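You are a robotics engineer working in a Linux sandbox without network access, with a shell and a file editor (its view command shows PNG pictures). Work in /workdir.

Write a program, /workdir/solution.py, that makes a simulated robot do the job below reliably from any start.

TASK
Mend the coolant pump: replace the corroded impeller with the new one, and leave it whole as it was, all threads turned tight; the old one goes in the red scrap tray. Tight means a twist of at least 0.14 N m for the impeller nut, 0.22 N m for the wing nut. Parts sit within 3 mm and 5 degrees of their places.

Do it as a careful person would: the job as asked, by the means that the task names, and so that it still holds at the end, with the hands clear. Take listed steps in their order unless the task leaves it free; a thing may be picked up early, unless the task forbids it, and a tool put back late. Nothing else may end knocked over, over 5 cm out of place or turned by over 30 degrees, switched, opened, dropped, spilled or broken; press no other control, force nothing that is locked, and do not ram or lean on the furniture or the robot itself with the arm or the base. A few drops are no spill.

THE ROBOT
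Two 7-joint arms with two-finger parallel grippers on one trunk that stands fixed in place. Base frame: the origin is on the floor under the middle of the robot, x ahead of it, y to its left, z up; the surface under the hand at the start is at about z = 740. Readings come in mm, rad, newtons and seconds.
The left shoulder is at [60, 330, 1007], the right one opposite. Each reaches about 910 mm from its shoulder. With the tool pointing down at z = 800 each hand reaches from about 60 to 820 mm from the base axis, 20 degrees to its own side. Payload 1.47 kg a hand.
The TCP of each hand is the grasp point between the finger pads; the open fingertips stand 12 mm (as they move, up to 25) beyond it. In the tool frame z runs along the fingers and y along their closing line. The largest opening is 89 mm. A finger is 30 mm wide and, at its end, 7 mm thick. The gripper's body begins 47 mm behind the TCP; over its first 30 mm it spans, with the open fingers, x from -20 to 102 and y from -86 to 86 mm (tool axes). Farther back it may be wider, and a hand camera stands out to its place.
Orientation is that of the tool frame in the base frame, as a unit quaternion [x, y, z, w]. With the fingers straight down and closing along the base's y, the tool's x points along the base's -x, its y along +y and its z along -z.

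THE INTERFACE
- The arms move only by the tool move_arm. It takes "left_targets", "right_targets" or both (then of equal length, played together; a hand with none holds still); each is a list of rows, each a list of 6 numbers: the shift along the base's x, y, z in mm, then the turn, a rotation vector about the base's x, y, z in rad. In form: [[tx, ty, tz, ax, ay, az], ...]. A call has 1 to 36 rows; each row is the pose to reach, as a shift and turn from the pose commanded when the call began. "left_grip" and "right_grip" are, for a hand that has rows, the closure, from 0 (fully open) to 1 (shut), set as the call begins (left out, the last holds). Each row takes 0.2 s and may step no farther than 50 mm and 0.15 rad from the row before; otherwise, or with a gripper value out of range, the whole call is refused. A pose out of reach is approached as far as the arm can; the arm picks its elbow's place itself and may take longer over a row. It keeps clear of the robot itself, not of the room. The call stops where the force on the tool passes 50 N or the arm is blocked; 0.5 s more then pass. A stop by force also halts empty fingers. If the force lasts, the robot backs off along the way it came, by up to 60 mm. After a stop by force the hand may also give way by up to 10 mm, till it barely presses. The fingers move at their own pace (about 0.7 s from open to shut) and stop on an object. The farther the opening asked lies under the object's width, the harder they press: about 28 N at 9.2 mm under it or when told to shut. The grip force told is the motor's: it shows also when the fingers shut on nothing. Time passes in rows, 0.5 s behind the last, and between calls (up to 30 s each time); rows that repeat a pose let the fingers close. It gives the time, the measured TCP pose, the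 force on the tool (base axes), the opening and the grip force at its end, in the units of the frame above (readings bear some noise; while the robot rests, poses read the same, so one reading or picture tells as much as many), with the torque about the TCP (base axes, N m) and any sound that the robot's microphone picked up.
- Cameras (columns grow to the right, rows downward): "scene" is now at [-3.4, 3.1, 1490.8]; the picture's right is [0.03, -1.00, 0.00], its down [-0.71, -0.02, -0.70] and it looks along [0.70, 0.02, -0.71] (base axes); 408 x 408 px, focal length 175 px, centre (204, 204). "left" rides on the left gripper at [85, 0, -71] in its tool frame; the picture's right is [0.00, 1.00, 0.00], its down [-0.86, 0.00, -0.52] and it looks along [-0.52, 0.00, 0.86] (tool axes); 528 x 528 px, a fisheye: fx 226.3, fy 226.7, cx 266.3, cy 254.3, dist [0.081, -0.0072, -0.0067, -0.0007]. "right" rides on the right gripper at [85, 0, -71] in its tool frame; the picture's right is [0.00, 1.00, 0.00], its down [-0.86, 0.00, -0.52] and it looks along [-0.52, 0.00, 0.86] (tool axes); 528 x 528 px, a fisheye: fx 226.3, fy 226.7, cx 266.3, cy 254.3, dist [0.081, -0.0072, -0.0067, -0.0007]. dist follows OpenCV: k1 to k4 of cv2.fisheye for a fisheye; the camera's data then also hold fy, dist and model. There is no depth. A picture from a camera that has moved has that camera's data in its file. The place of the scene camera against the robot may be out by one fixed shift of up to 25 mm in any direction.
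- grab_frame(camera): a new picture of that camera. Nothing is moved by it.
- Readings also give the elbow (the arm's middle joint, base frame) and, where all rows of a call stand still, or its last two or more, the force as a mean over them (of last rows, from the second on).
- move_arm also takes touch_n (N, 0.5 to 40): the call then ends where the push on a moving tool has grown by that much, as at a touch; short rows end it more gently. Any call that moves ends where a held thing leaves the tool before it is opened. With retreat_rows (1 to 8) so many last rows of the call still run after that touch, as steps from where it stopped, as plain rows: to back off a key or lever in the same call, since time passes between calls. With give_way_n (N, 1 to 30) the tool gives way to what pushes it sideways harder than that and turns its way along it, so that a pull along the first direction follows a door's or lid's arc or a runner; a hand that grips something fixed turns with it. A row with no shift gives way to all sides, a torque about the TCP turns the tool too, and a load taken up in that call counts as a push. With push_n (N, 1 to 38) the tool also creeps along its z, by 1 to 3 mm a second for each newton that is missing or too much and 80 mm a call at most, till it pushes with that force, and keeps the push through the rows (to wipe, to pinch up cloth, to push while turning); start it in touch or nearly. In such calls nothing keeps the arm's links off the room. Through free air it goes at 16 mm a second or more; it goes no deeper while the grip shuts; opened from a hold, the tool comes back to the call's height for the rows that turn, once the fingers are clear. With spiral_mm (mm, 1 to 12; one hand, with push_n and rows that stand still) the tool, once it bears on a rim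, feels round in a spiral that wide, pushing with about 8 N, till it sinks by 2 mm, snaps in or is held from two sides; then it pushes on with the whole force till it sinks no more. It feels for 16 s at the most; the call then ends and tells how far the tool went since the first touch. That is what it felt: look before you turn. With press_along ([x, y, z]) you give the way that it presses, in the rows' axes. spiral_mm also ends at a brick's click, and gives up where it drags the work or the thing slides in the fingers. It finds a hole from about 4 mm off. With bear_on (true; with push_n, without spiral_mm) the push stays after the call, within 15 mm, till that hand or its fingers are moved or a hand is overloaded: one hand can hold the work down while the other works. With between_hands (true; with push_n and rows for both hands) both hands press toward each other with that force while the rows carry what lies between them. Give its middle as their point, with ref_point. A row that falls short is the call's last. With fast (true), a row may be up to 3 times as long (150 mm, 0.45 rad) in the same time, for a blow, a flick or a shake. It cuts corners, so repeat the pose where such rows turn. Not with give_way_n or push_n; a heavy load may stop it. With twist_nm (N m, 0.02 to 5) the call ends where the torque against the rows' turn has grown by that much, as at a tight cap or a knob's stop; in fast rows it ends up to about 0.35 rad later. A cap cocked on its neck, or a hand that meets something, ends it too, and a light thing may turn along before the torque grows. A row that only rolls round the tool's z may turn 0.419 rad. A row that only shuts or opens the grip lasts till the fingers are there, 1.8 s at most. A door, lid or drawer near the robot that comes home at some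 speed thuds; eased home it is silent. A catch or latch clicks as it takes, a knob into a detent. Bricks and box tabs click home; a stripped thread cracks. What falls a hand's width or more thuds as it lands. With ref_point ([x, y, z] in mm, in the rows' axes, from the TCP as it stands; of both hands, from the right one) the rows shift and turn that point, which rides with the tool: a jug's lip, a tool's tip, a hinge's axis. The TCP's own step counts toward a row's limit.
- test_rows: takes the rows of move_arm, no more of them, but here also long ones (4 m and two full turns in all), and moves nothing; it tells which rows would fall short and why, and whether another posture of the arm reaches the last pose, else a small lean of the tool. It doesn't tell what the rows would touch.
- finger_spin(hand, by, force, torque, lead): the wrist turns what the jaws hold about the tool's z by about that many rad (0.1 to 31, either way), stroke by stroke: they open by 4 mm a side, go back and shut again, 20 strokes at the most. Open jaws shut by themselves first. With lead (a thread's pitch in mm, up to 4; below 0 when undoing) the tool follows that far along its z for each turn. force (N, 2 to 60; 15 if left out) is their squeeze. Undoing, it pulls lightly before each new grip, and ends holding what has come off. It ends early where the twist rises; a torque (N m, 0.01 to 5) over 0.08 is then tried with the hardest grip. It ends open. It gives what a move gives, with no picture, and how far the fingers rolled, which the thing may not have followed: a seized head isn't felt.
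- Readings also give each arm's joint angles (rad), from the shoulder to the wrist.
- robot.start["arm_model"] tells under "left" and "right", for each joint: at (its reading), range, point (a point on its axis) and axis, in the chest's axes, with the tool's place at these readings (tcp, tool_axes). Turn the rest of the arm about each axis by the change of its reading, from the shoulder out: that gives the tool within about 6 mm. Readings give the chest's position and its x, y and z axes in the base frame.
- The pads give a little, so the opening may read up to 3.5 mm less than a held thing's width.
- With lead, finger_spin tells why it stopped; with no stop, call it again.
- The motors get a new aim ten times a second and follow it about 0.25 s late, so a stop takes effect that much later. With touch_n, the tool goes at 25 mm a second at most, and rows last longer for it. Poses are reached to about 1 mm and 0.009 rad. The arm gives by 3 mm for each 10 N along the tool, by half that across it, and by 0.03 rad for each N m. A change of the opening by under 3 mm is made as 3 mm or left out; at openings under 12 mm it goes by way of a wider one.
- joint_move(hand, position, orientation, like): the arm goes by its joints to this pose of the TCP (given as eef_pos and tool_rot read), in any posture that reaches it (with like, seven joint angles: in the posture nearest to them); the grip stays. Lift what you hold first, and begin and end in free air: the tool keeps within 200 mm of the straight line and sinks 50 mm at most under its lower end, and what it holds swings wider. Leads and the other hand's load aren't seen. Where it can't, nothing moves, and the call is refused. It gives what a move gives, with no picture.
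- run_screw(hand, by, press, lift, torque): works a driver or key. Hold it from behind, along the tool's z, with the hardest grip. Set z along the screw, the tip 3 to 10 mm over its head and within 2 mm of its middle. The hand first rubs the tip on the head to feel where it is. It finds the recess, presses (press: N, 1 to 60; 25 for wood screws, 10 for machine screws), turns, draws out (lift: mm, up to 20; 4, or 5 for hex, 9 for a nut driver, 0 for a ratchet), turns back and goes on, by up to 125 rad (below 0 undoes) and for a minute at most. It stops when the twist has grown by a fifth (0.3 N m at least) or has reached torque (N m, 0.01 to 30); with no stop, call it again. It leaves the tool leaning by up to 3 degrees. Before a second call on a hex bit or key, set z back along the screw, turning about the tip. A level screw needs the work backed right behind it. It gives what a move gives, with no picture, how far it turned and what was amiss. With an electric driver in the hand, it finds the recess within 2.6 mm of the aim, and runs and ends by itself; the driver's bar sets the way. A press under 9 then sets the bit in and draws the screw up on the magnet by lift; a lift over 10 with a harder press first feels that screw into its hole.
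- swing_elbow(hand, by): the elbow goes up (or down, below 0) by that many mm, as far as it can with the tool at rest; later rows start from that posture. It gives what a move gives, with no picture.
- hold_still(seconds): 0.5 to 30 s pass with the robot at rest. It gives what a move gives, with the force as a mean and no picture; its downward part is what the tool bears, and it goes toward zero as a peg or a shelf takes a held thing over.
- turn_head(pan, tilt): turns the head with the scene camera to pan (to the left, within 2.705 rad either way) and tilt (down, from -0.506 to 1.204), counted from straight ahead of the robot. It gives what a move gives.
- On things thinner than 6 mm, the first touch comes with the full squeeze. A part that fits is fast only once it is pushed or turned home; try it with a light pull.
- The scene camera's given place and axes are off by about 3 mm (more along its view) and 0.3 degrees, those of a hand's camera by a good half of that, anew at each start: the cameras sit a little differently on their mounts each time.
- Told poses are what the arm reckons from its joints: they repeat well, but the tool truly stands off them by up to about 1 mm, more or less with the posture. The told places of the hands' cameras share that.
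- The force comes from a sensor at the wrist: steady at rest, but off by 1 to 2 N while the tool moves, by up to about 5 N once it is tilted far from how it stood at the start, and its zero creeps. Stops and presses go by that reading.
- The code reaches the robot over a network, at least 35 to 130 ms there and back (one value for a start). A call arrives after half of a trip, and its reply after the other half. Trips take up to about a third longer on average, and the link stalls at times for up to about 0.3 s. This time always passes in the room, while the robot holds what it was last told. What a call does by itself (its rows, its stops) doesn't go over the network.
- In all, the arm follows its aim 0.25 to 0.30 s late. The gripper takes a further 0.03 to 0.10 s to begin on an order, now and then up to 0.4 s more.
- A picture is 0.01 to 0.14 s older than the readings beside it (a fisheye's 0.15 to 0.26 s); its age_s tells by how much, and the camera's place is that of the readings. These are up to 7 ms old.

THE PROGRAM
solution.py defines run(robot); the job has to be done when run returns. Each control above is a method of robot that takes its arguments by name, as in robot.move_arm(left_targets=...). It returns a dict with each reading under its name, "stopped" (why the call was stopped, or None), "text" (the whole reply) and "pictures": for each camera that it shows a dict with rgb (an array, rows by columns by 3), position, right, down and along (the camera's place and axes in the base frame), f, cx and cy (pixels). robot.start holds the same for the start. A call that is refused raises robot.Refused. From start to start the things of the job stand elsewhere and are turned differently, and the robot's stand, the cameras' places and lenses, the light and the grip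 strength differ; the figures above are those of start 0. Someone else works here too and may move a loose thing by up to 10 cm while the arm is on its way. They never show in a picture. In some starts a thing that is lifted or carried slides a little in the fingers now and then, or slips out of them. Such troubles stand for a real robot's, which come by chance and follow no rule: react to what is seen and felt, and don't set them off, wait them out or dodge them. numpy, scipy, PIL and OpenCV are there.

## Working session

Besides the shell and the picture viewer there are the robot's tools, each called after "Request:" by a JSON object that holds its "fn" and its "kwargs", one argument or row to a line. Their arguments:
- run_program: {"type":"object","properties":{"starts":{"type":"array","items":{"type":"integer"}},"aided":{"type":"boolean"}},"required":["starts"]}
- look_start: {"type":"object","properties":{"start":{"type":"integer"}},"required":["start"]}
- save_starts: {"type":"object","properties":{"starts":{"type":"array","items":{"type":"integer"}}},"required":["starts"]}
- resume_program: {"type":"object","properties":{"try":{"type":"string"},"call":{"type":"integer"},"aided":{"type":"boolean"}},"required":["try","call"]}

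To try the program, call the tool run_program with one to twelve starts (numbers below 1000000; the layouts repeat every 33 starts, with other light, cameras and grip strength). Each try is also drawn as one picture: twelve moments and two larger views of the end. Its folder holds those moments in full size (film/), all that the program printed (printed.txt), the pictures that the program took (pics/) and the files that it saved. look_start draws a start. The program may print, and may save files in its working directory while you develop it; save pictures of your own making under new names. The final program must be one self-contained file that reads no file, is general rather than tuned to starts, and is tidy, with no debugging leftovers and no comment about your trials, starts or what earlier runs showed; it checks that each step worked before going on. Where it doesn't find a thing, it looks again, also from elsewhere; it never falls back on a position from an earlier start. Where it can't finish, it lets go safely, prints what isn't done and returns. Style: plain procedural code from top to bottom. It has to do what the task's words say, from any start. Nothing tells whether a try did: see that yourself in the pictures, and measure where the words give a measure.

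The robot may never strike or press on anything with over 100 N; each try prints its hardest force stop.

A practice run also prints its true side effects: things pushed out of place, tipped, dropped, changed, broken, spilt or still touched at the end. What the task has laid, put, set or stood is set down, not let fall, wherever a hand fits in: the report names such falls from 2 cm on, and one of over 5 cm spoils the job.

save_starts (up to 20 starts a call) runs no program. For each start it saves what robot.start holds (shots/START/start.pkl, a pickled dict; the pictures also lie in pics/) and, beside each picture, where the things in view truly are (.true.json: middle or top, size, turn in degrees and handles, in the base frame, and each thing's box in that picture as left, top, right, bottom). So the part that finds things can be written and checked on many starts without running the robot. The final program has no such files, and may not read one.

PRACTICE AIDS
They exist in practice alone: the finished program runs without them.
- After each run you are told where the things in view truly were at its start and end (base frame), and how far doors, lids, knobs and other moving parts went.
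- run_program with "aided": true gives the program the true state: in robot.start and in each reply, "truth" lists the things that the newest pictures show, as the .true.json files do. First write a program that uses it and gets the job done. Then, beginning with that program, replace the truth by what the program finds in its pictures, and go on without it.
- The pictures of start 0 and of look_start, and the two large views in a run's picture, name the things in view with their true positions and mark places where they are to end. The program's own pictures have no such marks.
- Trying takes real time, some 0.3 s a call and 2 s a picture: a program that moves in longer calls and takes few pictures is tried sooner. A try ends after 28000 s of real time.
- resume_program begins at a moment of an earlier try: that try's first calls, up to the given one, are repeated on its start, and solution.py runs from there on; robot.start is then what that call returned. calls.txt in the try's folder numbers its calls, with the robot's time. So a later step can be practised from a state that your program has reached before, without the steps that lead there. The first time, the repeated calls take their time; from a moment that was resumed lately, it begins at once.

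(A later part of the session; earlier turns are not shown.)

```bash
cd /workdir && cat dev/debug.py && cat dev/rp.py && ls runs
```

```text
# ======== development wrapper (never part of the final program) ========
import pickle as _pk, sys as _sys, time as _time, traceback as _tb
_LOG = open('log.txt', 'w')
_META = []
def _f(v, n=1):
    if v is None: return 'None'
    if isinstance(v, Record): return getattr(v, 'name', 'rec').replace(' ', '_')
    if isinstance(v, (bool, np.bool_, str)): return str(v)
    if isinstance(v, (list, tuple)): return '(' + ' '.join(_f(x, n) for x in v) + ')'
    if isinstance(v, np.ndarray): return '(' + ' '.join('%.*f' % (n, x) for x in v.ravel()[:8]) + ')'
    if isinstance(v, (int, float, np.number)): return '%.*f' % (n, v)
    return type(v).__name__
def _log(*a):
    print(*a, file=_LOG, flush=True)
class _Spy:
    def __init__(self, robot):
        self.r, self.n, self.start, self.Refused, self.truth = robot, 0, robot.start, robot.Refused, []
    def __getattr__(self, name):
        def call(**kw):
            self.n += 1
            try: r = getattr(self.r, name)(**kw)
            except self.Refused as e:
                _log('#%d REFUSED' % self.n, name, e); raise
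            if 'truth' in r: self.truth = r['truth']
            if name == 'grab_frame':
                h = kw['camera']
                arm = [a for a in job.arms if a.name == h][0]
                _META.append(dict(n=self.n, cam=h, truth=r.get('truth'), pos=job.reply[h + '_eef_pos'], rot=job.reply[h + '_tool_rot'], bias=arm.bias.copy(), lens=arm.lens, held=arm.held and arm.held.name, who=[f.name for f in _tb.extract_stack()[-5:-1]]))
                _pk.dump(_META, open('meta.pkl', 'wb'))
                _log('#%d pic %s' % (self.n, h))
                return r
            h = kw.get('hand') or ('left' if 'left_targets' in kw else 'right')
            if h + '_eef_pos' not in r: _log('#%d' % self.n, name, r['text'][:200]); return r
            m = Rotation.from_quat(r[h + '_tool_rot']).as_matrix()
            rows = kw.get(h + '_targets', [[0] * 6])
            extra = [l for l in r['text'].split('\n') if l and not l.startswith(('clock', 'left_', 'right_', 'chest', 'head', 'stop')) and 'joints allow' not in l]
            _log('#%d t%.0f %s n%d%s%s p%s y%.2f l%.3f F%s M%s g%.1f j7%.1f %s %s' % (self.n, r['clock'], h[0], len(rows), ' G%.0f' % (88.9 * (1 - kw[h + '_grip'])) if h + '_grip' in kw else '', ''.join(' %s%g' % (k[:2], v) for k, v in kw.items() if k in ('touch_n', 'twist_nm', 'push_n', 'spiral_mm')), _f(np.array(r[h + '_eef_pos'])), np.arctan2(-m[0, 1], m[1, 1]), np.hypot(*m[:2, 2]), _f(np.array(r[h + '_ft_force'])), _f(np.array(r[h + '_moment']), 2), r[h + '_finger_gap'], r[h + '_joint angles'][6], 'STOP:' + r['stopped'][:60] if r['stopped'] else '', ' '.join(extra)[:200]))
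            return r
        return call
def _true(part):
    key = {'cover': 'pump cover'}.get(part.name, 'wing nut' if 'wing' in part.name else part.name)
    return ' '.join('T%s y%s t%s' % (_f(np.array(t['centre']), 0), t.get('yaw'), t.get('tilt')) for t in job.robot.truth if t['name'] == key and 'centre' in t)
def _wrap(name, after=None, enter=False):
    fn = globals()[name]
    def inner(*a, **k):
        if enter: _log('>> %s' % name, _f(a))
        t = _time.process_time()
        r = fn(*a, **k)
        _log('  << %s%s = %s %s%s' % (name, _f([x for x in a if isinstance(x, Record) and hasattr(x, 'name')]), _f(r, 3 if name in ('in_hand', 'cover_yaw') else 2), after(r, *a) if after else '', ' cpu%.1f' % (_time.process_time() - t) if _time.process_time() - t > 1 else ''))
        return r
    globals()[name] = inner
_wrap('match', lambda r, *a: a[1])
_wrap('measure'); _wrap('cover_yaw')
_wrap('spot', lambda r, v, p, *a: _f(p.xy) + ' ' + _true(p))
_wrap('inspect', lambda r, v, p: _f(p.xy) + ' ' + _true(p))
_wrap('in_hand', lambda r, arm: _true(arm.held))
_wrap('spot_tray', lambda r, v: (_f(job.tray.xy) + ' A%.0f ' % cv2.contourArea(job.tray.outline) if job.tray else '') + ' '.join(str(t['top']) for t in job.robot.truth if t['name'] == 'red scrap tray'))
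_wrap('calibrate', lambda r, arm: 'pump %s %.4f lens %s bias %s' % (_f(job.pump.xy, 2), job.pump.yaw, _f(arm.lens, 2), _f(arm.bias, 2)), True)
_wrap('back_off', lambda r, arm, p: 'home ' + _f(p.home, 2), True)
_wrap('free_spot'); _wrap('tray_place'); _wrap('lies_in_tray')
for _n in ('grasp', 'set_down', 'offer', 'press_on', 'put_on', 'screw_on', 'tighten', 'fetch', 'park', 'search', 'search_tray', 'lose'): _wrap(_n, None, True)
def _dump(k):
    state = {a: b for a, b in vars(job).items() if a not in ('robot', 'reply')}
    _pk.dump(state, open('state%d.pkl' % k, 'wb'))
def _step(k, words, fn):
    def inner():
        _log('==== STEP %d %s (call %d, t%.0f)' % (k, words, job.robot.n, job.reply['clock']))
        _dump(k)
        if k >= globals().get('STOP_AT', 99): raise Unfinished('dev stop')
        fn()
    return words, inner
STEPS[:] = [_step(k, *s) for k, s in enumerate(STEPS)]
_run = run
def run(robot):
    spy = _Spy(robot)
    if 'RESUME' not in globals(): return _run(spy)
    folder, k, spy.n = RESUME
    vars(job).update(_pk.load(open('%s/state%d.pkl' % (folder, k), 'rb')))
    job.robot, job.reply = spy, robot.start
    if 'TEST' in globals(): return TEST()
    try:
        for _, step in STEPS[k:]: step()
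    except (Unfinished, Dropped) as e: print('Stopped', repr(e))
    clear_hands()
import sys, json, pickle, numpy as np, cv2
sys.path.insert(0, '/workdir')
import sol as S
from sol import job, Record
from v import sheet
np.set_printoptions(precision=2, suppress=True, linewidth=170)
def metas(run):
    import glob, os
    files = sorted((f[:-4] for f in glob.glob(f'/workdir/runs/{run}/pics/*.png') if not os.path.basename(f).startswith('000')), key=lambda f: int(os.path.basename(f).split('_')[0]))
    ms = pickle.load(open(f'/workdir/runs/{run}/meta.pkl', 'rb'))
    for m, f in zip(ms[::-1], files[::-1]): m['file'] = f
    return {m['n']: m for m in ms}
def view(run, m, raw=False):
    base = m['file']
    pic = json.load(open(base + '.json')); pic['rgb'] = cv2.imread(base + '.png')[..., ::-1].copy()
    job.robot = Record(grab_frame=lambda camera: {'pictures': {camera: pic}})
    job.reply = {m['cam'] + '_eef_pos': m['pos'], m['cam'] + '_tool_rot': m['rot']}
    arm = Record(name=m['cam'], bias=np.zeros(3) if raw else m['bias'], lens=None if raw else m['lens'])
    v = S.look(arm); v.raw = pic['rgb']; v.arm = arm; v.tcp = S.place(arm); v.R = S.attitude(arm)
    return v
def plan(v, c, z, half, n=200):
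    g = np.linspace(-half, half, n + 1); X, Y = np.meshgrid(c[0] + g, c[1] + g)
    return cv2.remap(v.raw, *S.project(v, np.dstack([X, Y, np.full_like(X, z)])), cv2.INTER_CUBIC)
def ring(im, half, r, d=(0, 0), col=(0, 255, 0)):
    n = im.shape[0] - 1
    for a in np.arange(0, 6.28, 0.2):
        p = (np.array(d) + r * S.unit(a) + half) * n / 2 / half
        cv2.circle(im, (int(round(p[0])), int(round(p[1]))), 0, col, 2)
    return im
def true(m, name): return [t for t in m['truth'] or [] if t['name'] == name]
002_start1
004_start1
005_start2
006_start2
007_start2
008_start2
008_start3
009_start2
010_start2
011_start2
012_start2
013_start2
014_start2
015_start2
016_start2
017_start2
018_start1
018_start14
018_start19
018_start37
018_start44
018_start60
018_start7
018_start75
019_start103
019_start105
019_start108
019_start109
019_start110
019_start112
019_start114
019_start120
019_start125
019_start127
019_start129
019_start130
021_start2
```

```bash
cd /workdir && sed -n 1000,1080p sol.py; grep -n "STEP" runs/021_start2/log.txt; ls runs/021_start2
```

```text
            return True
    raise Unfinished(f'the {part.name} does not tighten')


def check():
    """Look over the finished work."""
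    arm = job.cover.arm
    travel(arm, job.pump.xy, CARRY, arm.side * PI, gap=FULL_GAP)
    pose = measure(look(arm), job.cover, job.pump.xy, FLANGE, 8)
    if pose is None or distance(pose[:2], job.pump.xy) > 2.5:
        raise Unfinished('the cover does not sit in its place')
    if not any(lies_in_tray(view) for view, _ in zip(lookouts(job.tray.xy), range(3))):
        search_tray()
        search(job.old)
        scrap()


# ---------------------------------------------------------------- the job

def prepare():
    job.arms = [make_arm('left', 1), make_arm('right', -1)]
    survey()
    main = min(job.arms, key=lambda a: distance(job.pump.xy, a.shoulder[:2]) - 10 * (a is job.active))
    calibrate(main)
    note_homes(main)


def fit_nut(part):
    fit(part, stroke_ends(part.arm)[1], screw_on)


def clear_hands():
    """Put down whatever is still held and take the hands away from the work."""
    arm = job.active
    if arm is None:
        return
    try:
        if arm.held and not move(arm, z=max(CARRY, arm.pose[2] + 5), step=3, touch_n=6):
            park(arm, arm)
    except (Unfinished, Dropped, job.robot.Refused):
        pass
    try:
        if reading(arm, 'finger_force') > 5:
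            move(arm, gap=min(reading(arm, 'finger_gap') + 20, FULL_GAP))
        withdraw(arm)
    except (Unfinished, Dropped, job.robot.Refused) as trouble:
        print(f'The {arm.name} hand could not be withdrawn: {trouble}')


STEPS = [('find the pump, the new impeller and the tray', prepare),
         ('take off the first wing nut', lambda: remove_nut(job.wings[0])),
         ('take off the second wing nut', lambda: remove_nut(job.wings[1])),
         ('take off the cover', remove_cover),
         ('take off the impeller nut', lambda: remove_nut(job.nut)),
         ('pull the corroded impeller', remove_impeller),
         ('put it in the scrap tray', scrap),
         ('fit the new impeller', lambda: fit(job.new, stroke_ends(job.new.arm)[1], press_on)),
         ('tighten the impeller nut', lambda: fit_nut(job.nut)),
         ('fit the cover', lambda: fit(job.cover, cover_grip_yaw(job.cover.arm), put_on)),
         ('tighten one wing nut', lambda: fit_nut(job.wings[1])),
         ('tighten the other wing nut', lambda: fit_nut(job.wings[0])),
         ('check the work', check)]


def run(robot):
    job.robot, job.reply = robot, robot.start
    job.active, job.pump, job.tray, job.back = None, None, None, 800.0
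    make_parts()
    for number, (_, step) in enumerate(STEPS):
        try:
            step()
        except (Unfinished, Dropped, robot.Refused) as trouble:
            print(f'Stopped: {str(trouble) or "a part slipped out of the fingers"}.')
            print('Not done: ' + '; '.join(words for words, _ in STEPS[number:]) + '.')
            break
    else:
        print('The pump is mended and the corroded impeller lies in the scrap tray.')
    clear_hands()
1:==== STEP 0 find the pump, the new impeller and the tray (call 0, t0)
60:==== STEP 1 take off the first wing nut (call 28, t42)
116:==== STEP 2 take off the second wing nut (call 76, t146)
173:==== STEP 3 take off the cover (call 125, t252)
193:==== STEP 4 take off the impeller nut (call 139, t277)
262:==== STEP 5 pull the corroded impeller (call 200, t389)
277:==== STEP 6 put it in the scrap tray (call 214, t418)
300:==== STEP 7 fit the new impeller (call 229, t436)
403:==== STEP 8 tighten the impeller nut (call 286, t514)
491:==== STEP 9 fit the cover (call 353, t628)
580:==== STEP 10 tighten one wing nut (call 386, t675)
703:==== STEP 11 tighten the other wing nut (call 469, t818)
826:==== STEP 12 check the work (call 552, t956)
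calls.txt
film
film.png
log.txt
meta.pkl
pics
printed.txt
solution.py
state0.pkl
state1.pkl
state10.pkl
state11.pkl
state12.pkl
state2.pkl
state3.pkl
state4.pkl
state5.pkl
state6.pkl
state7.pkl
state8.pkl
state9.pkl
```

View /workdir/start0/pics/000_scene.png

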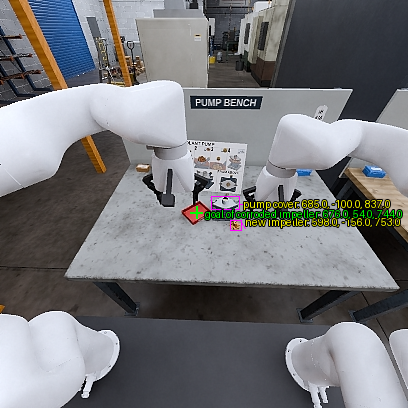

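```bash
cd /workdir && sed -n 300,500p runs/021_start2/log.txt | grep -v "<< match" | cut -c1-200
```

```text
==== STEP 7 fit the new impeller (call 229, t436)
>> fetch (right new_impeller)
#230 t438 r n4 G36 p(482.0 54.5 950.2) y2.16 l0.004 F(-0.2 0.4 0.2) M(-0.06 -0.04 0.00) g35.9 j71.1  
#231 t441 r n8 p(633.7 -206.2 900.5) y2.17 l0.004 F(-0.8 0.7 0.0) M(-0.10 -0.12 0.00) g35.9 j70.6  
#232 t443 r n3 p(633.2 -206.4 824.7) y2.17 l0.004 F(-0.8 0.2 0.2) M(-0.02 -0.12 0.00) g35.9 j70.6  
#233 pic right
  << inspect(new_impeller) = False (633.5 -206.7) T(567 -260 753) y-178.0 t0
>> search (new_impeller ())
#234 t444 r n2 p(632.8 -206.9 900.5) y2.17 l0.004 F(-0.8 0.4 -0.3) M(-0.06 -0.12 0.00) g35.9 j70.6  
#235 t445 r n3 p(548.2 -207.4 950.7) y2.17 l0.006 F(-0.4 0.5 0.3) M(-0.07 -0.06 0.01) g35.9 j70.6  
#236 t447 r n3 p(548.2 -206.5 949.6) y-3.14 l0.006 F(-0.2 0.6 0.1) M(-0.07 -0.03 0.00) g35.9 j7-0.4  
#237 t448 r n2 p(548.3 -207.2 950.0) y3.14 l0.004 F(-0.6 0.7 -0.4) M(-0.10 -0.09 0.00) g35.9 j7-0.3  
#238 pic right
  << spot(new_impeller) = True (569.5 -260.5) T(567 -260 753) y-178.0 t0
  << search(new_impeller) = None 
#239 t449 r n4 G36 p(548.5 -206.9 950.1) y2.29 l0.002 F(-0.6 0.3 -0.3) M(-0.03 -0.08 0.00) g35.9 j70.4  
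#240 t450 r n2 p(569.7 -260.6 900.2) y2.29 l0.002 F(-0.2 0.7 0.2) M(-0.09 -0.05 -0.01) g35.9 j70.3  
#241 t452 r n3 p(569.6 -260.8 824.4) y2.29 l0.002 F(-0.5 0.5 -0.1) M(-0.07 -0.07 -0.01) g35.9 j70.3  
#242 pic right
  << measure(new_impeller) = (567.91 -261.75 0.00) 
  << inspect(new_impeller) = True (567.9 -261.7) T(567 -260 753) y-178.0 t0
>> grasp (right new_impeller -4.0 0.0)
#243 t453 r n1 p(567.9 -262.2 824.3) y2.29 l0.002 F(-0.5 0.7 -0.4) M(-0.09 -0.08 0.00) g35.9 j70.3  
#244 t455 r n9 to4 p(567.6 -262.3 779.8) y2.29 l0.002 F(-0.2 0.5 0.1) M(-0.07 -0.02 0.01) g35.9 j70.2  
#245 t456 r n1 G0 p(567.5 -262.2 779.8) y2.29 l0.002 F(-0.9 0.3 0.3) M(-0.07 -0.08 0.00) g18.7 j70.2  
#246 pic right
  << measure(new_impeller) = (567.03 -262.27 -0.00) 
  << in_hand(right) = (0.254 0.400 3.990) T(567 -261 753) y-178.0 t0
  << grasp(right new_impeller) = True 
  << fetch(right new_impeller) = None 
>> offer (right new_impeller -1.6 (0.0 0.0))
#247 t458 r n4 p(567.3 -262.4 900.7) y2.29 l0.002 F(-0.4 0.2 -1.6) M(-0.02 -0.06 0.00) g18.7 j70.3  
#248 t460 r n6 p(567.8 -262.6 900.8) y-1.57 l0.003 F(-0.8 0.9 -1.0) M(-0.13 -0.12 -0.01) g18.7 j7-1.9  
#249 t462 r n5 p(584.8 -100.6 900.3) y-1.57 l0.003 F(-0.5 -0.1 -1.4) M(-0.01 -0.07 0.01) g18.7 j7-1.6  
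#250 t463 r n2 p(584.7 -99.9 900.2) y-1.57 l0.002 F(-0.1 0.2 -1.5) M(-0.03 -0.01 0.00) g18.7 j7-1.6  
#251 pic right
  << measure(new_impeller) = (585.48 -103.23 2.42) 
  << in_hand(right) = (3.334 0.777 3.990) T(585 -102 873) y-39.0 t0
  << offer(right new_impeller) = False 
>> park (right right)
  << free_spot(right new_impeller right) = ((465.85 -341.31) -1.52) 
>> set_down (right (465.9 -341.3) 740.0 -1.5)
#252 t465 r n7 p(465.4 -341.9 900.3) y-1.57 l0.002 F(-0.5 0.8 -1.1) M(-0.10 -0.07 -0.01) g18.7 j7-2.0  
#253 t466 r n1 p(465.7 -342.1 900.2) y-1.52 l0.002 F(-0.6 0.9 -1.7) M(-0.12 -0.08 0.00) g18.7 j7-2.1  
#254 t467 r n3 p(465.8 -341.1 824.3) y-1.52 l0.002 F(-1.0 0.9 -1.3) M(-0.12 -0.14 0.01) g18.7 j7-2.1  
#255 t469 r n7 to4 p(465.3 -341.9 792.5) y-1.52 l0.002 F(-0.7 0.8 -1.2) M(-0.12 -0.10 0.01) g18.7 j7-2.1  
#256 t472 r n10 to3 p(466.2 -341.7 779.7) y-1.52 l0.002 F(-0.3 -0.1 0.1) M(-0.07 -0.06 0.01) g18.7 j7-2.2 STOP:stopped in row 8 (right hand): the force on the tool changed 
#257 t472 r n1 G36 p(466.2 -341.7 779.7) y-1.52 l0.003 F(-0.6 0.2 -0.2) M(-0.02 -0.08 0.00) g35.9 j7-2.2  
#258 t474 r n2 p(465.6 -341.7 824.2) y-1.52 l0.000 F(-0.5 0.5 -0.1) M(-0.06 -0.09 0.00) g35.9 j7-2.1  
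  << set_down(right) = True 
  << park(right right) = None 
>> fetch (right new_impeller)
#259 t475 r n2 G36 p(465.9 -341.8 824.4) y-1.52 l0.003 F(-0.6 0.7 -0.1) M(-0.10 -0.08 0.00) g35.9 j7-2.1  
#260 pic right
  << measure(new_impeller) = (466.60 -344.85 2.47) 
  << inspect(new_impeller) = True (466.6 -344.8) T(466 -343 753) y-36.0 t0
>> grasp (right new_impeller -1.5 0.0)
#261 t476 r n1 p(466.6 -344.4 824.4) y-1.52 l0.002 F(-0.7 0.7 -0.4) M(-0.10 -0.11 0.00) g35.9 j7-2.1  
#262 t478 r n9 to4 p(466.5 -345.3 779.7) y-1.52 l0.002 F(-0.4 0.7 -0.2) M(-0.11 -0.05 0.00) g35.9 j7-2.2  
#263 t479 r n1 G0 p(466.3 -345.4 779.5) y-1.52 l0.002 F(-0.5 0.7 -0.2) M(-0.13 -0.05 0.00) g18.7 j7-2.2  
#264 pic right
  << measure(new_impeller) = (466.57 -345.18 2.47) 
  << in_hand(right) = (-0.209 0.279 3.990) T(466 -343 753) y-36.0 t0
  << grasp(right new_impeller) = True 
  << fetch(right new_impeller) = None 
>> offer (right new_impeller -1.6 (0.0 0.0))
#265 t481 r n4 p(465.9 -344.9 900.1) y-1.52 l0.004 F(-0.3 0.4 -1.8) M(-0.07 -0.03 0.00) g18.7 j7-2.1  
#266 t482 r n1 p(466.6 -344.9 901.0) y-1.57 l0.002 F(-0.8 0.3 -1.5) M(-0.04 -0.12 0.00) g18.7 j7-2.0  
#267 t484 r n7 p(585.3 -100.3 900.3) y-1.57 l0.003 F(-0.4 0.1 -1.7) M(-0.04 -0.07 0.00) g18.7 j7-1.6  
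#268 t485 r n2 p(584.8 -100.2 900.6) y-1.57 l0.004 F(-0.7 0.5 -1.7) M(-0.07 -0.11 0.00) g18.7 j7-1.6  
#269 pic right
  << measure(new_impeller) = (585.70 -99.49 2.42) 
  << in_hand(right) = (-0.709 0.898 3.990) T(585 -98 873) y-39.0 t0
#270 t486 r n1 p(584.0 -100.6 900.8) y-1.57 l0.003 F(-0.3 0.8 -1.5) M(-0.11 -0.06 0.01) g18.7 j7-1.6  
#271 t488 r n4 to4 p(583.6 -100.7 883.6) y-1.57 l0.003 F(-0.7 0.5 -1.3) M(-0.06 -0.11 0.00) g18.7 j7-1.6  
#272 t489 r n2 p(584.8 -100.9 883.7) y-1.57 l0.006 F(-0.6 0.2 -1.2) M(-0.03 -0.08 0.00) g18.7 j7-1.6  
#273 t490 r n2 p(583.5 -99.7 883.3) y-1.57 l0.003 F(-1.0 0.2 -1.2) M(-0.03 -0.15 0.00) g18.7 j7-1.6  
#274 t491 r n2 p(584.8 -100.6 883.8) y-1.57 l0.003 F(-0.6 0.7 -1.4) M(-0.10 -0.07 0.00) g18.7 j7-1.6  
  << offer(right new_impeller) = True 
>> press_on (right new_impeller)
#275 t493 r n7 to4 p(584.8 -101.1 875.0) y-1.57 l0.003 F(-0.2 -0.6 0.2) M(-0.13 -0.09 0.00) g18.7 j7-1.6  
#276 t495 r n8 p(584.7 -98.7 870.5) y1.57 l0.002 F(-0.2 3.1 0.9) M(-0.02 -0.09 0.01) g18.7 j71.4  
#277 t497 r n8 p(585.0 -100.7 865.8) y-1.57 l0.004 F(-2.0 0.6 4.4) M(-0.10 -0.02 -0.03) g18.7 j7-1.6  
#278 t500 r n8 p(584.7 -98.4 861.2) y1.58 l0.008 F(-3.5 4.8 4.6) M(-0.02 -0.06 0.04) g18.7 j71.3  
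#279 t502 r n8 p(585.5 -101.0 855.8) y-1.57 l0.004 F(-2.8 0.5 5.0) M(-0.10 -0.06 -0.05) g18.7 j7-1.6  
#280 t504 r n8 p(585.1 -98.5 851.2) y1.58 l0.002 F(-3.3 4.5 3.8) M(0.00 -0.11 0.05) g18.7 j71.3  
#281 t507 r n8 p(585.0 -100.7 846.0) y-1.57 l0.006 F(-1.0 0.8 3.9) M(-0.13 0.03 -0.01) g18.7 j7-1.6  
#282 t509 r n8 p(585.1 -99.3 842.4) y1.58 l0.007 F(-3.9 3.3 6.3) M(-0.04 -0.09 0.09) g18.7 j71.3  
#283 t511 r n8 p(585.2 -99.7 842.2) y-1.57 l0.003 F(-7.2 0.5 16.0) M(-0.17 0.33 -0.09) g18.7 j7-1.6  
#284 t512 r n1 p(585.2 -99.7 842.2) y-1.57 l0.003 F(2.1 1.9 -2.4) M(0.02 -0.01 -0.04) g18.5 j7-1.6  
#285 t513 r n1 G36 p(584.8 -99.6 843.2) y-1.57 l0.000 F(-0.8 0.5 -0.1) M(-0.06 -0.11 0.01) g35.9 j7-1.6  
  << press_on(right new_impeller) = True 
#286 t514 r n2 p(585.4 -100.4 900.7) y-1.58 l0.003 F(-0.7 0.4 -0.3) M(-0.06 -0.10 0.00) g35.9 j7-1.6  
==== STEP 8 tighten the impeller nut (call 286, t514)
>> fetch (right impeller_nut)
#287 t516 r n8 G36 p(386.2 -241.6 900.7) y-1.57 l0.006 F(-0.2 0.7 0.1) M(-0.11 -0.02 0.00) g36.4 j7-1.8  
#288 t517 r n1 p(386.4 -241.5 900.6) y-1.52 l0.003 F(-0.4 0.5 -0.2) M(-0.07 -0.05 0.00) g36.4 j7-1.9  
#289 t519 r n4 p(385.9 -241.5 813.9) y-1.52 l0.000 F(-0.5 0.6 0.3) M(-0.08 -0.07 0.00) g35.9 j7-1.9  
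#290 pic right
  << measure(impeller_nut) = (386.73 -242.26 -1.52) 
  << inspect(impeller_nut) = True (386.7 -242.3) T(386 -241 747) y-92.0 t0
>> grasp (right impeller_nut -1.5 0.0)
#291 t520 r n1 p(386.8 -242.6 814.0) y-1.52 l0.003 F(-0.8 0.7 0.0) M(-0.10 -0.12 0.01) g36.4 j7-1.9  
#292 t522 r n9 to4 p(387.3 -242.3 768.9) y-1.52 l0.000 F(-0.5 0.5 0.1) M(-0.07 -0.06 0.01) g35.9 j7-1.9  
#293 t524 r n1 G0 p(387.3 -242.2 768.9) y-1.52 l0.003 F(-0.4 0.5 0.1) M(-0.07 -0.06 0.00) g20.0 j7-1.9  
#294 pic right
  << measure(impeller_nut) = (387.86 -242.44 -1.52) 
  << in_hand(right) = (0.267 0.553 0.000) T(387 -241 747) y-93.0 t1
  << grasp(right impeller_nut) = True 
  << fetch(right impeller_nut) = None 
>> offer (right impeller_nut -1.6 (0.0 0.0))
#295 t526 r n4 p(386.4 -242.6 900.7) y-1.52 l0.003 F(-0.4 0.4 -0.8) M(-0.05 -0.06 0.00) g20.0 j7-1.9  
#296 t526 r n1 p(387.4 -242.5 901.0) y-1.57 l0.000 F(-0.4 0.4 -0.5) M(-0.06 -0.05 0.00) g20.0 j7-1.8  
#297 t529 r n7 p(585.7 -99.7 900.9) y-1.57 l0.003 F(-0.9 0.4 -0.6) M(-0.05 -0.13 0.00) g20.0 j7-1.6  
#298 t530 r n2 p(585.4 -100.1 901.1) y-1.57 l0.000 F(-0.8 0.5 -0.3) M(-0.07 -0.11 0.00) g20.0 j7-1.6  
#299 pic right
  << measure(impeller_nut) = (585.82 -100.47 -1.57) 
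  << in_hand(right) = (0.374 0.425 0.000) T(585 -99 880) y-96.0 t1
#300 t531 r n1 p(585.4 -100.1 901.1) y-1.57 l0.000 F(-0.7 0.5 -0.4) M(-0.08 -0.11 0.00) g20.0 j7-1.6  
#301 t533 r n6 to4 p(584.8 -100.0 872.9) y-1.57 l0.000 F(-0.2 0.7 -0.6) M(-0.09 -0.03 0.00) g20.0 j7-1.6  
#302 t534 r n2 p(584.7 -98.5 872.6) y-1.57 l0.000 F(-0.3 0.4 -0.4) M(-0.05 -0.04 0.00) g20.0 j7-1.6  
#303 t535 r n2 p(584.7 -99.7 872.6) y-1.57 l0.000 F(-0.1 0.2 -0.4) M(-0.02 -0.01 0.01) g20.0 j7-1.6  
#304 t536 r n2 p(584.7 -99.7 872.5) y-1.57 l0.000 F(-0.2 0.3 -0.3) M(-0.04 -0.02 0.01) g20.0 j7-1.6  
  << offer(right impeller_nut) = True 
>> screw_on (right impeller_nut)
#305 t538 r n8 to4 p(584.9 -100.3 865.7) y-1.57 l0.002 F(0.1 -2.1 0.3) M(-0.08 0.02 -0.01) g20.0 j7-1.6 STOP:stopped in row 7 (right hand): the force on the tool changed 
#306 t541 r n11 p(584.8 -98.6 865.2) y1.57 l0.002 F(0.4 2.0 2.2) M(-0.03 -0.02 0.02) g20.0 j71.4  
#307 t542 r n2 p(584.8 -98.6 865.2) y1.57 l0.002 F(3.0 3.3 -4.3) M(-0.03 -0.13 0.01) g20.0 j71.4  
#308 t543 r n1 p(584.8 -98.6 865.2) y1.57 l0.002 F(0.7 2.9 0.4) M(-0.03 -0.08 0.02) g20.0 j71.4  
#309 t544 r n1 G36 p(584.7 -99.8 865.2) y1.57 l0.002 F(-0.8 0.5 0.2) M(-0.07 -0.11 0.00) g35.6 j71.4  
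#310 t546 r n9 G36 p(584.8 -99.5 865.6) y-1.57 l0.003 F(-0.6 0.9 0.0) M(-0.13 -0.08 0.00) g35.6 j7-1.6  
#311 t548 r n1 G0 p(584.9 -99.7 865.5) y-1.57 l0.000 F(-0.3 0.4 -0.1) M(-0.08 -0.08 0.00) g20.0 j7-1.6  
#312 t551 r n8 tw0.08 p(584.7 -99.6 864.9) y1.57 l0.002 F(-0.8 -0.4 -0.2) M(-0.08 -0.01 0.02) g20.0 j71.4  
#313 t553 r n9 G36 p(584.6 -100.1 865.0) y-1.57 l0.003 F(-0.1 0.3 0.4) M(-0.03 -0.02 0.01) g35.6 j7-1.6  
#314 t555 r n1 G0 p(584.9 -99.3 864.4) y-1.57 l0.000 F(0.0 0.2 0.2) M(-0.05 -0.03 0.01) g20.0 j7-1.6  
#315 t557 r n8 tw0.08 p(584.7 -99.8 863.8) y1.57 l0.003 F(-0.5 -0.3 -0.5) M(-0.11 -0.04 -0.01) g20.0 j71.4  
#316 t560 r n9 G36 p(584.9 -99.2 863.6) y-1.57 l0.003 F(-0.4 0.8 -0.2) M(-0.12 -0.05 0.01) g35.6 j7-1.6  
#317 t561 r n1 G0 p(585.0 -99.3 863.7) y-1.57 l0.004 F(-0.7 0.6 -0.2) M(-0.13 -0.04 0.01) g20.0 j7-1.6  
#318 t564 r n8 tw0.08 p(584.6 -99.7 863.2) y1.58 l0.004 F(-0.8 -0.3 -0.1) M(-0.05 -0.04 -0.02) g20.0 j71.3  
#319 t566 r n9 G36 p(584.8 -99.8 863.7) y-1.57 l0.002 F(-0.3 0.7 -0.3) M(-0.10 -0.05 0.00) g35.6 j7-1.6  
#320 t568 r n1 G0 p(585.1 -99.9 863.6) y-1.57 l0.003 F(0.8 0.4 -0.4) M(-0.05 -0.06 0.01) g20.0 j7-1.6  
#321 t570 r n8 tw0.08 p(584.9 -99.2 863.0) y1.58 l0.003 F(-0.1 0.5 0.0) M(-0.11 -0.05 0.02) g20.0 j71.4  
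#322 t573 r n9 G36 p(584.3 -99.3 862.0) y-1.57 l0.002 F(-0.1 0.7 -0.2) M(-0.08 -0.02 0.00) g35.6 j7-1.6  
#323 t574 r n1 G0 p(585.2 -99.8 862.4) y-1.57 l0.003 F(1.5 0.3 -0.3) M(-0.04 -0.05 0.01) g20.0 j7-1.6  
#324 t577 r n8 tw0.08 p(584.7 -99.3 861.6) y1.57 l0.003 F(0.2 0.0 -0.1) M(-0.05 0.00 0.01) g20.0 j71.4  
#325 t579 r n9 G36 p(584.1 -99.3 861.9) y-1.56 l0.004 F(-0.2 0.4 -0.1) M(-0.06 -0.03 0.00) g35.6 j7-1.6  
#326 t581 r n1 G0 p(585.0 -99.5 862.0) y-1.57 l0.002 F(1.0 0.2 -0.4) M(-0.08 -0.05 0.01) g20.0 j7-1.6  
#327 t584 r n8 tw0.08 p(584.7 -99.4 861.5) y1.57 l0.003 F(-0.3 -0.2 -0.1) M(-0.02 0.03 0.00) g20.0 j71.4  
#328 t586 r n9 G36 p(584.9 -99.0 861.6) y-1.57 l0.000 F(0.0 0.7 0.0) M(-0.09 -0.01 0.01) g35.6 j7-1.6  
#329 t588 r n1 G0 p(584.9 -99.1 861.3) y-1.57 l0.000 F(-0.2 0.5 -0.2) M(-0.10 -0.03 0.01) g20.0 j7-1.6  
#330 t590 r n8 tw0.08 p(584.8 -99.8 860.5) y1.57 l0.003 F(0.5 -0.1 0.0) M(-0.08 0.02 0.02) g20.0 j71.4  
#331 t593 r n9 G36 p(584.8 -98.8 861.0) y-1.56 l0.004 F(-0.2 0.8 0.1) M(-0.12 -0.02 0.01) g35.6 j7-1.6  
#332 t594 r n1 G0 p(585.0 -99.0 861.0) y-1.57 l0.004 F(-0.3 0.6 -0.1) M(-0.09 -0.04 0.01) g20.0 j7-1.6  
#333 t597 r n8 tw0.08 p(584.9 -99.9 860.5) y1.57 l0.003 F(-0.9 -0.2 -0.3) M(-0.06 -0.11 -0.01) g20.0 j71.3  
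#334 t599 r n9 G36 p(584.6 -98.9 859.9) y-1.56 l0.004 F(-0.5 0.5 -0.5) M(-0.04 -0.06 0.00) g35.6 j7-1.6  
#335 t601 r n1 G0 p(585.1 -99.1 860.4) y-1.56 l0.002 F(0.9 0.3 -0.7) M(-0.03 -0.07 -0.01) g20.0 j7-1.6  
#336 t604 r n8 tw0.08 p(584.8 -99.7 859.8) y1.57 l0.002 F(-0.9 -0.1 -0.3) M(-0.11 -0.09 -0.01) g20.0 j71.3  
#337 t606 r n9 G36 p(584.3 -100.1 859.6) y-1.56 l0.003 F(0.1 0.3 -0.5) M(-0.04 0.02 0.01) g35.6 j7-1.6  
#338 t608 r n1 G0 p(584.8 -100.1 859.7) y-1.57 l0.006 F(2.1 0.8 -0.1) M(-0.06 -0.02 -0.01) g19.5 j7-1.6  
#339 t614 r n19 tw0.08 p(584.8 -99.1 859.2) y1.58 l0.003 F(1.1 0.9 -0.2) M(0.02 0.02 0.02) g19.5 j71.3 STOP:stopped in row 19 (right hand): the torque grew by the amoun 
>> tighten (right impeller_nut)
#340 t614 r n1 p(584.9 -99.1 859.2) y1.53 l0.002 F(-0.2 0.5 0.2) M(-0.07 0.02 0.19) g19.5 j71.4  
#341 t615 r n1 p(584.9 -98.9 859.2) y1.46 l0.003 F(0.1 0.7 0.2) M(-0.08 -0.01 0.18) g20.0 j71.5  
#342 t616 r n1 p(584.9 -98.9 859.1) y1.41 l0.003 F(-0.6 0.5 -0.3) M(-0.07 0.03 0.16) g20.0 j71.5  
#343 t617 r n1 p(584.9 -99.0 859.1) y1.34 l0.003 F(0.0 0.5 -0.2) M(-0.06 0.00 0.14) g20.0 j71.6  
#344 t620 r n9 G36 p(585.3 -100.0 859.2) y-1.80 l0.004 F(-0.3 0.4 0.1) M(-0.06 -0.05 0.00) g35.6 j7-1.4  
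#345 t621 r n1 G0 p(585.1 -99.8 858.9) y-1.80 l0.003 F(-0.3 0.9 -0.1) M(-0.06 -0.15 -0.02) g20.0 j7-1.4  
#346 t622 r n1 p(585.1 -99.9 858.9) y-1.85 l0.003 F(-0.1 0.5 0.1) M(-0.10 -0.03 0.14) g20.0 j7-1.4  
#347 t623 r n1 p(585.1 -99.9 858.9) y-1.91 l0.003 F(-0.5 0.5 0.0) M(-0.09 -0.02 0.14) g19.5 j7-1.3  
#348 t624 r n1 p(585.1 -99.9 858.9) y-1.97 l0.003 F(-1.3 0.6 0.4) M(-0.17 -0.15 0.16) g19.5 j7-1.3  
#349 t624 r n1 p(585.2 -99.6 858.8) y-2.04 l0.003 F(0.3 0.1 -0.2) M(0.02 0.02 0.22) g19.5 j7-1.2  
#350 t625 r n1 p(585.1 -99.7 858.8) y-2.09 l0.004 F(-0.9 0.0 0.1) M(-0.06 -0.06 0.21) g20.0 j7-1.1  
#351 t626 r n1 p(585.1 -99.8 858.8) y-2.16 l0.003 F(-0.6 0.5 0.1) M(-0.08 -0.06 0.15) g20.0 j7-1.1  
  << tighten(right impeller_nut) = True 
#352 t627 r n1 G36 p(585.1 -99.8 858.8) y-2.17 l0.004 F(-0.1 0.6 0.2) M(-0.08 -0.01 0.00) g35.9 j7-1.1  
  << screw_on(right impeller_nut) = True 
#353 t628 r n2 p(584.8 -100.0 900.8) y-2.17 l0.004 F(-0.1 0.6 -0.2) M(-0.08 -0.01 0.01) g35.9 j7-1.1  
==== STEP 9 fit the cover (call 353, t628)
>> fetch (right cover)
#354 t631 r n7 G56 p(385.6 -21.7 900.8) y-2.17 l0.004 F(-0.4 0.3 -0.4) M(-0.04 -0.05 0.00) g55.9 j7-0.8  
#355 t632 r n3 p(386.2 -21.0 900.6) y-3.14 l0.004 F(-0.4 0.8 -0.1) M(-0.10 -0.05 0.01) g55.9 j70.1  
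#356 t634 r n3 p(386.1 -21.4 823.7) y-3.14 l0.004 F(-0.6 0.8 -0.1) M(-0.12 -0.09 0.01) g55.9 j70.0  
#357 pic right
  << measure(cover) = (386.02 -23.18 4.71) 
```

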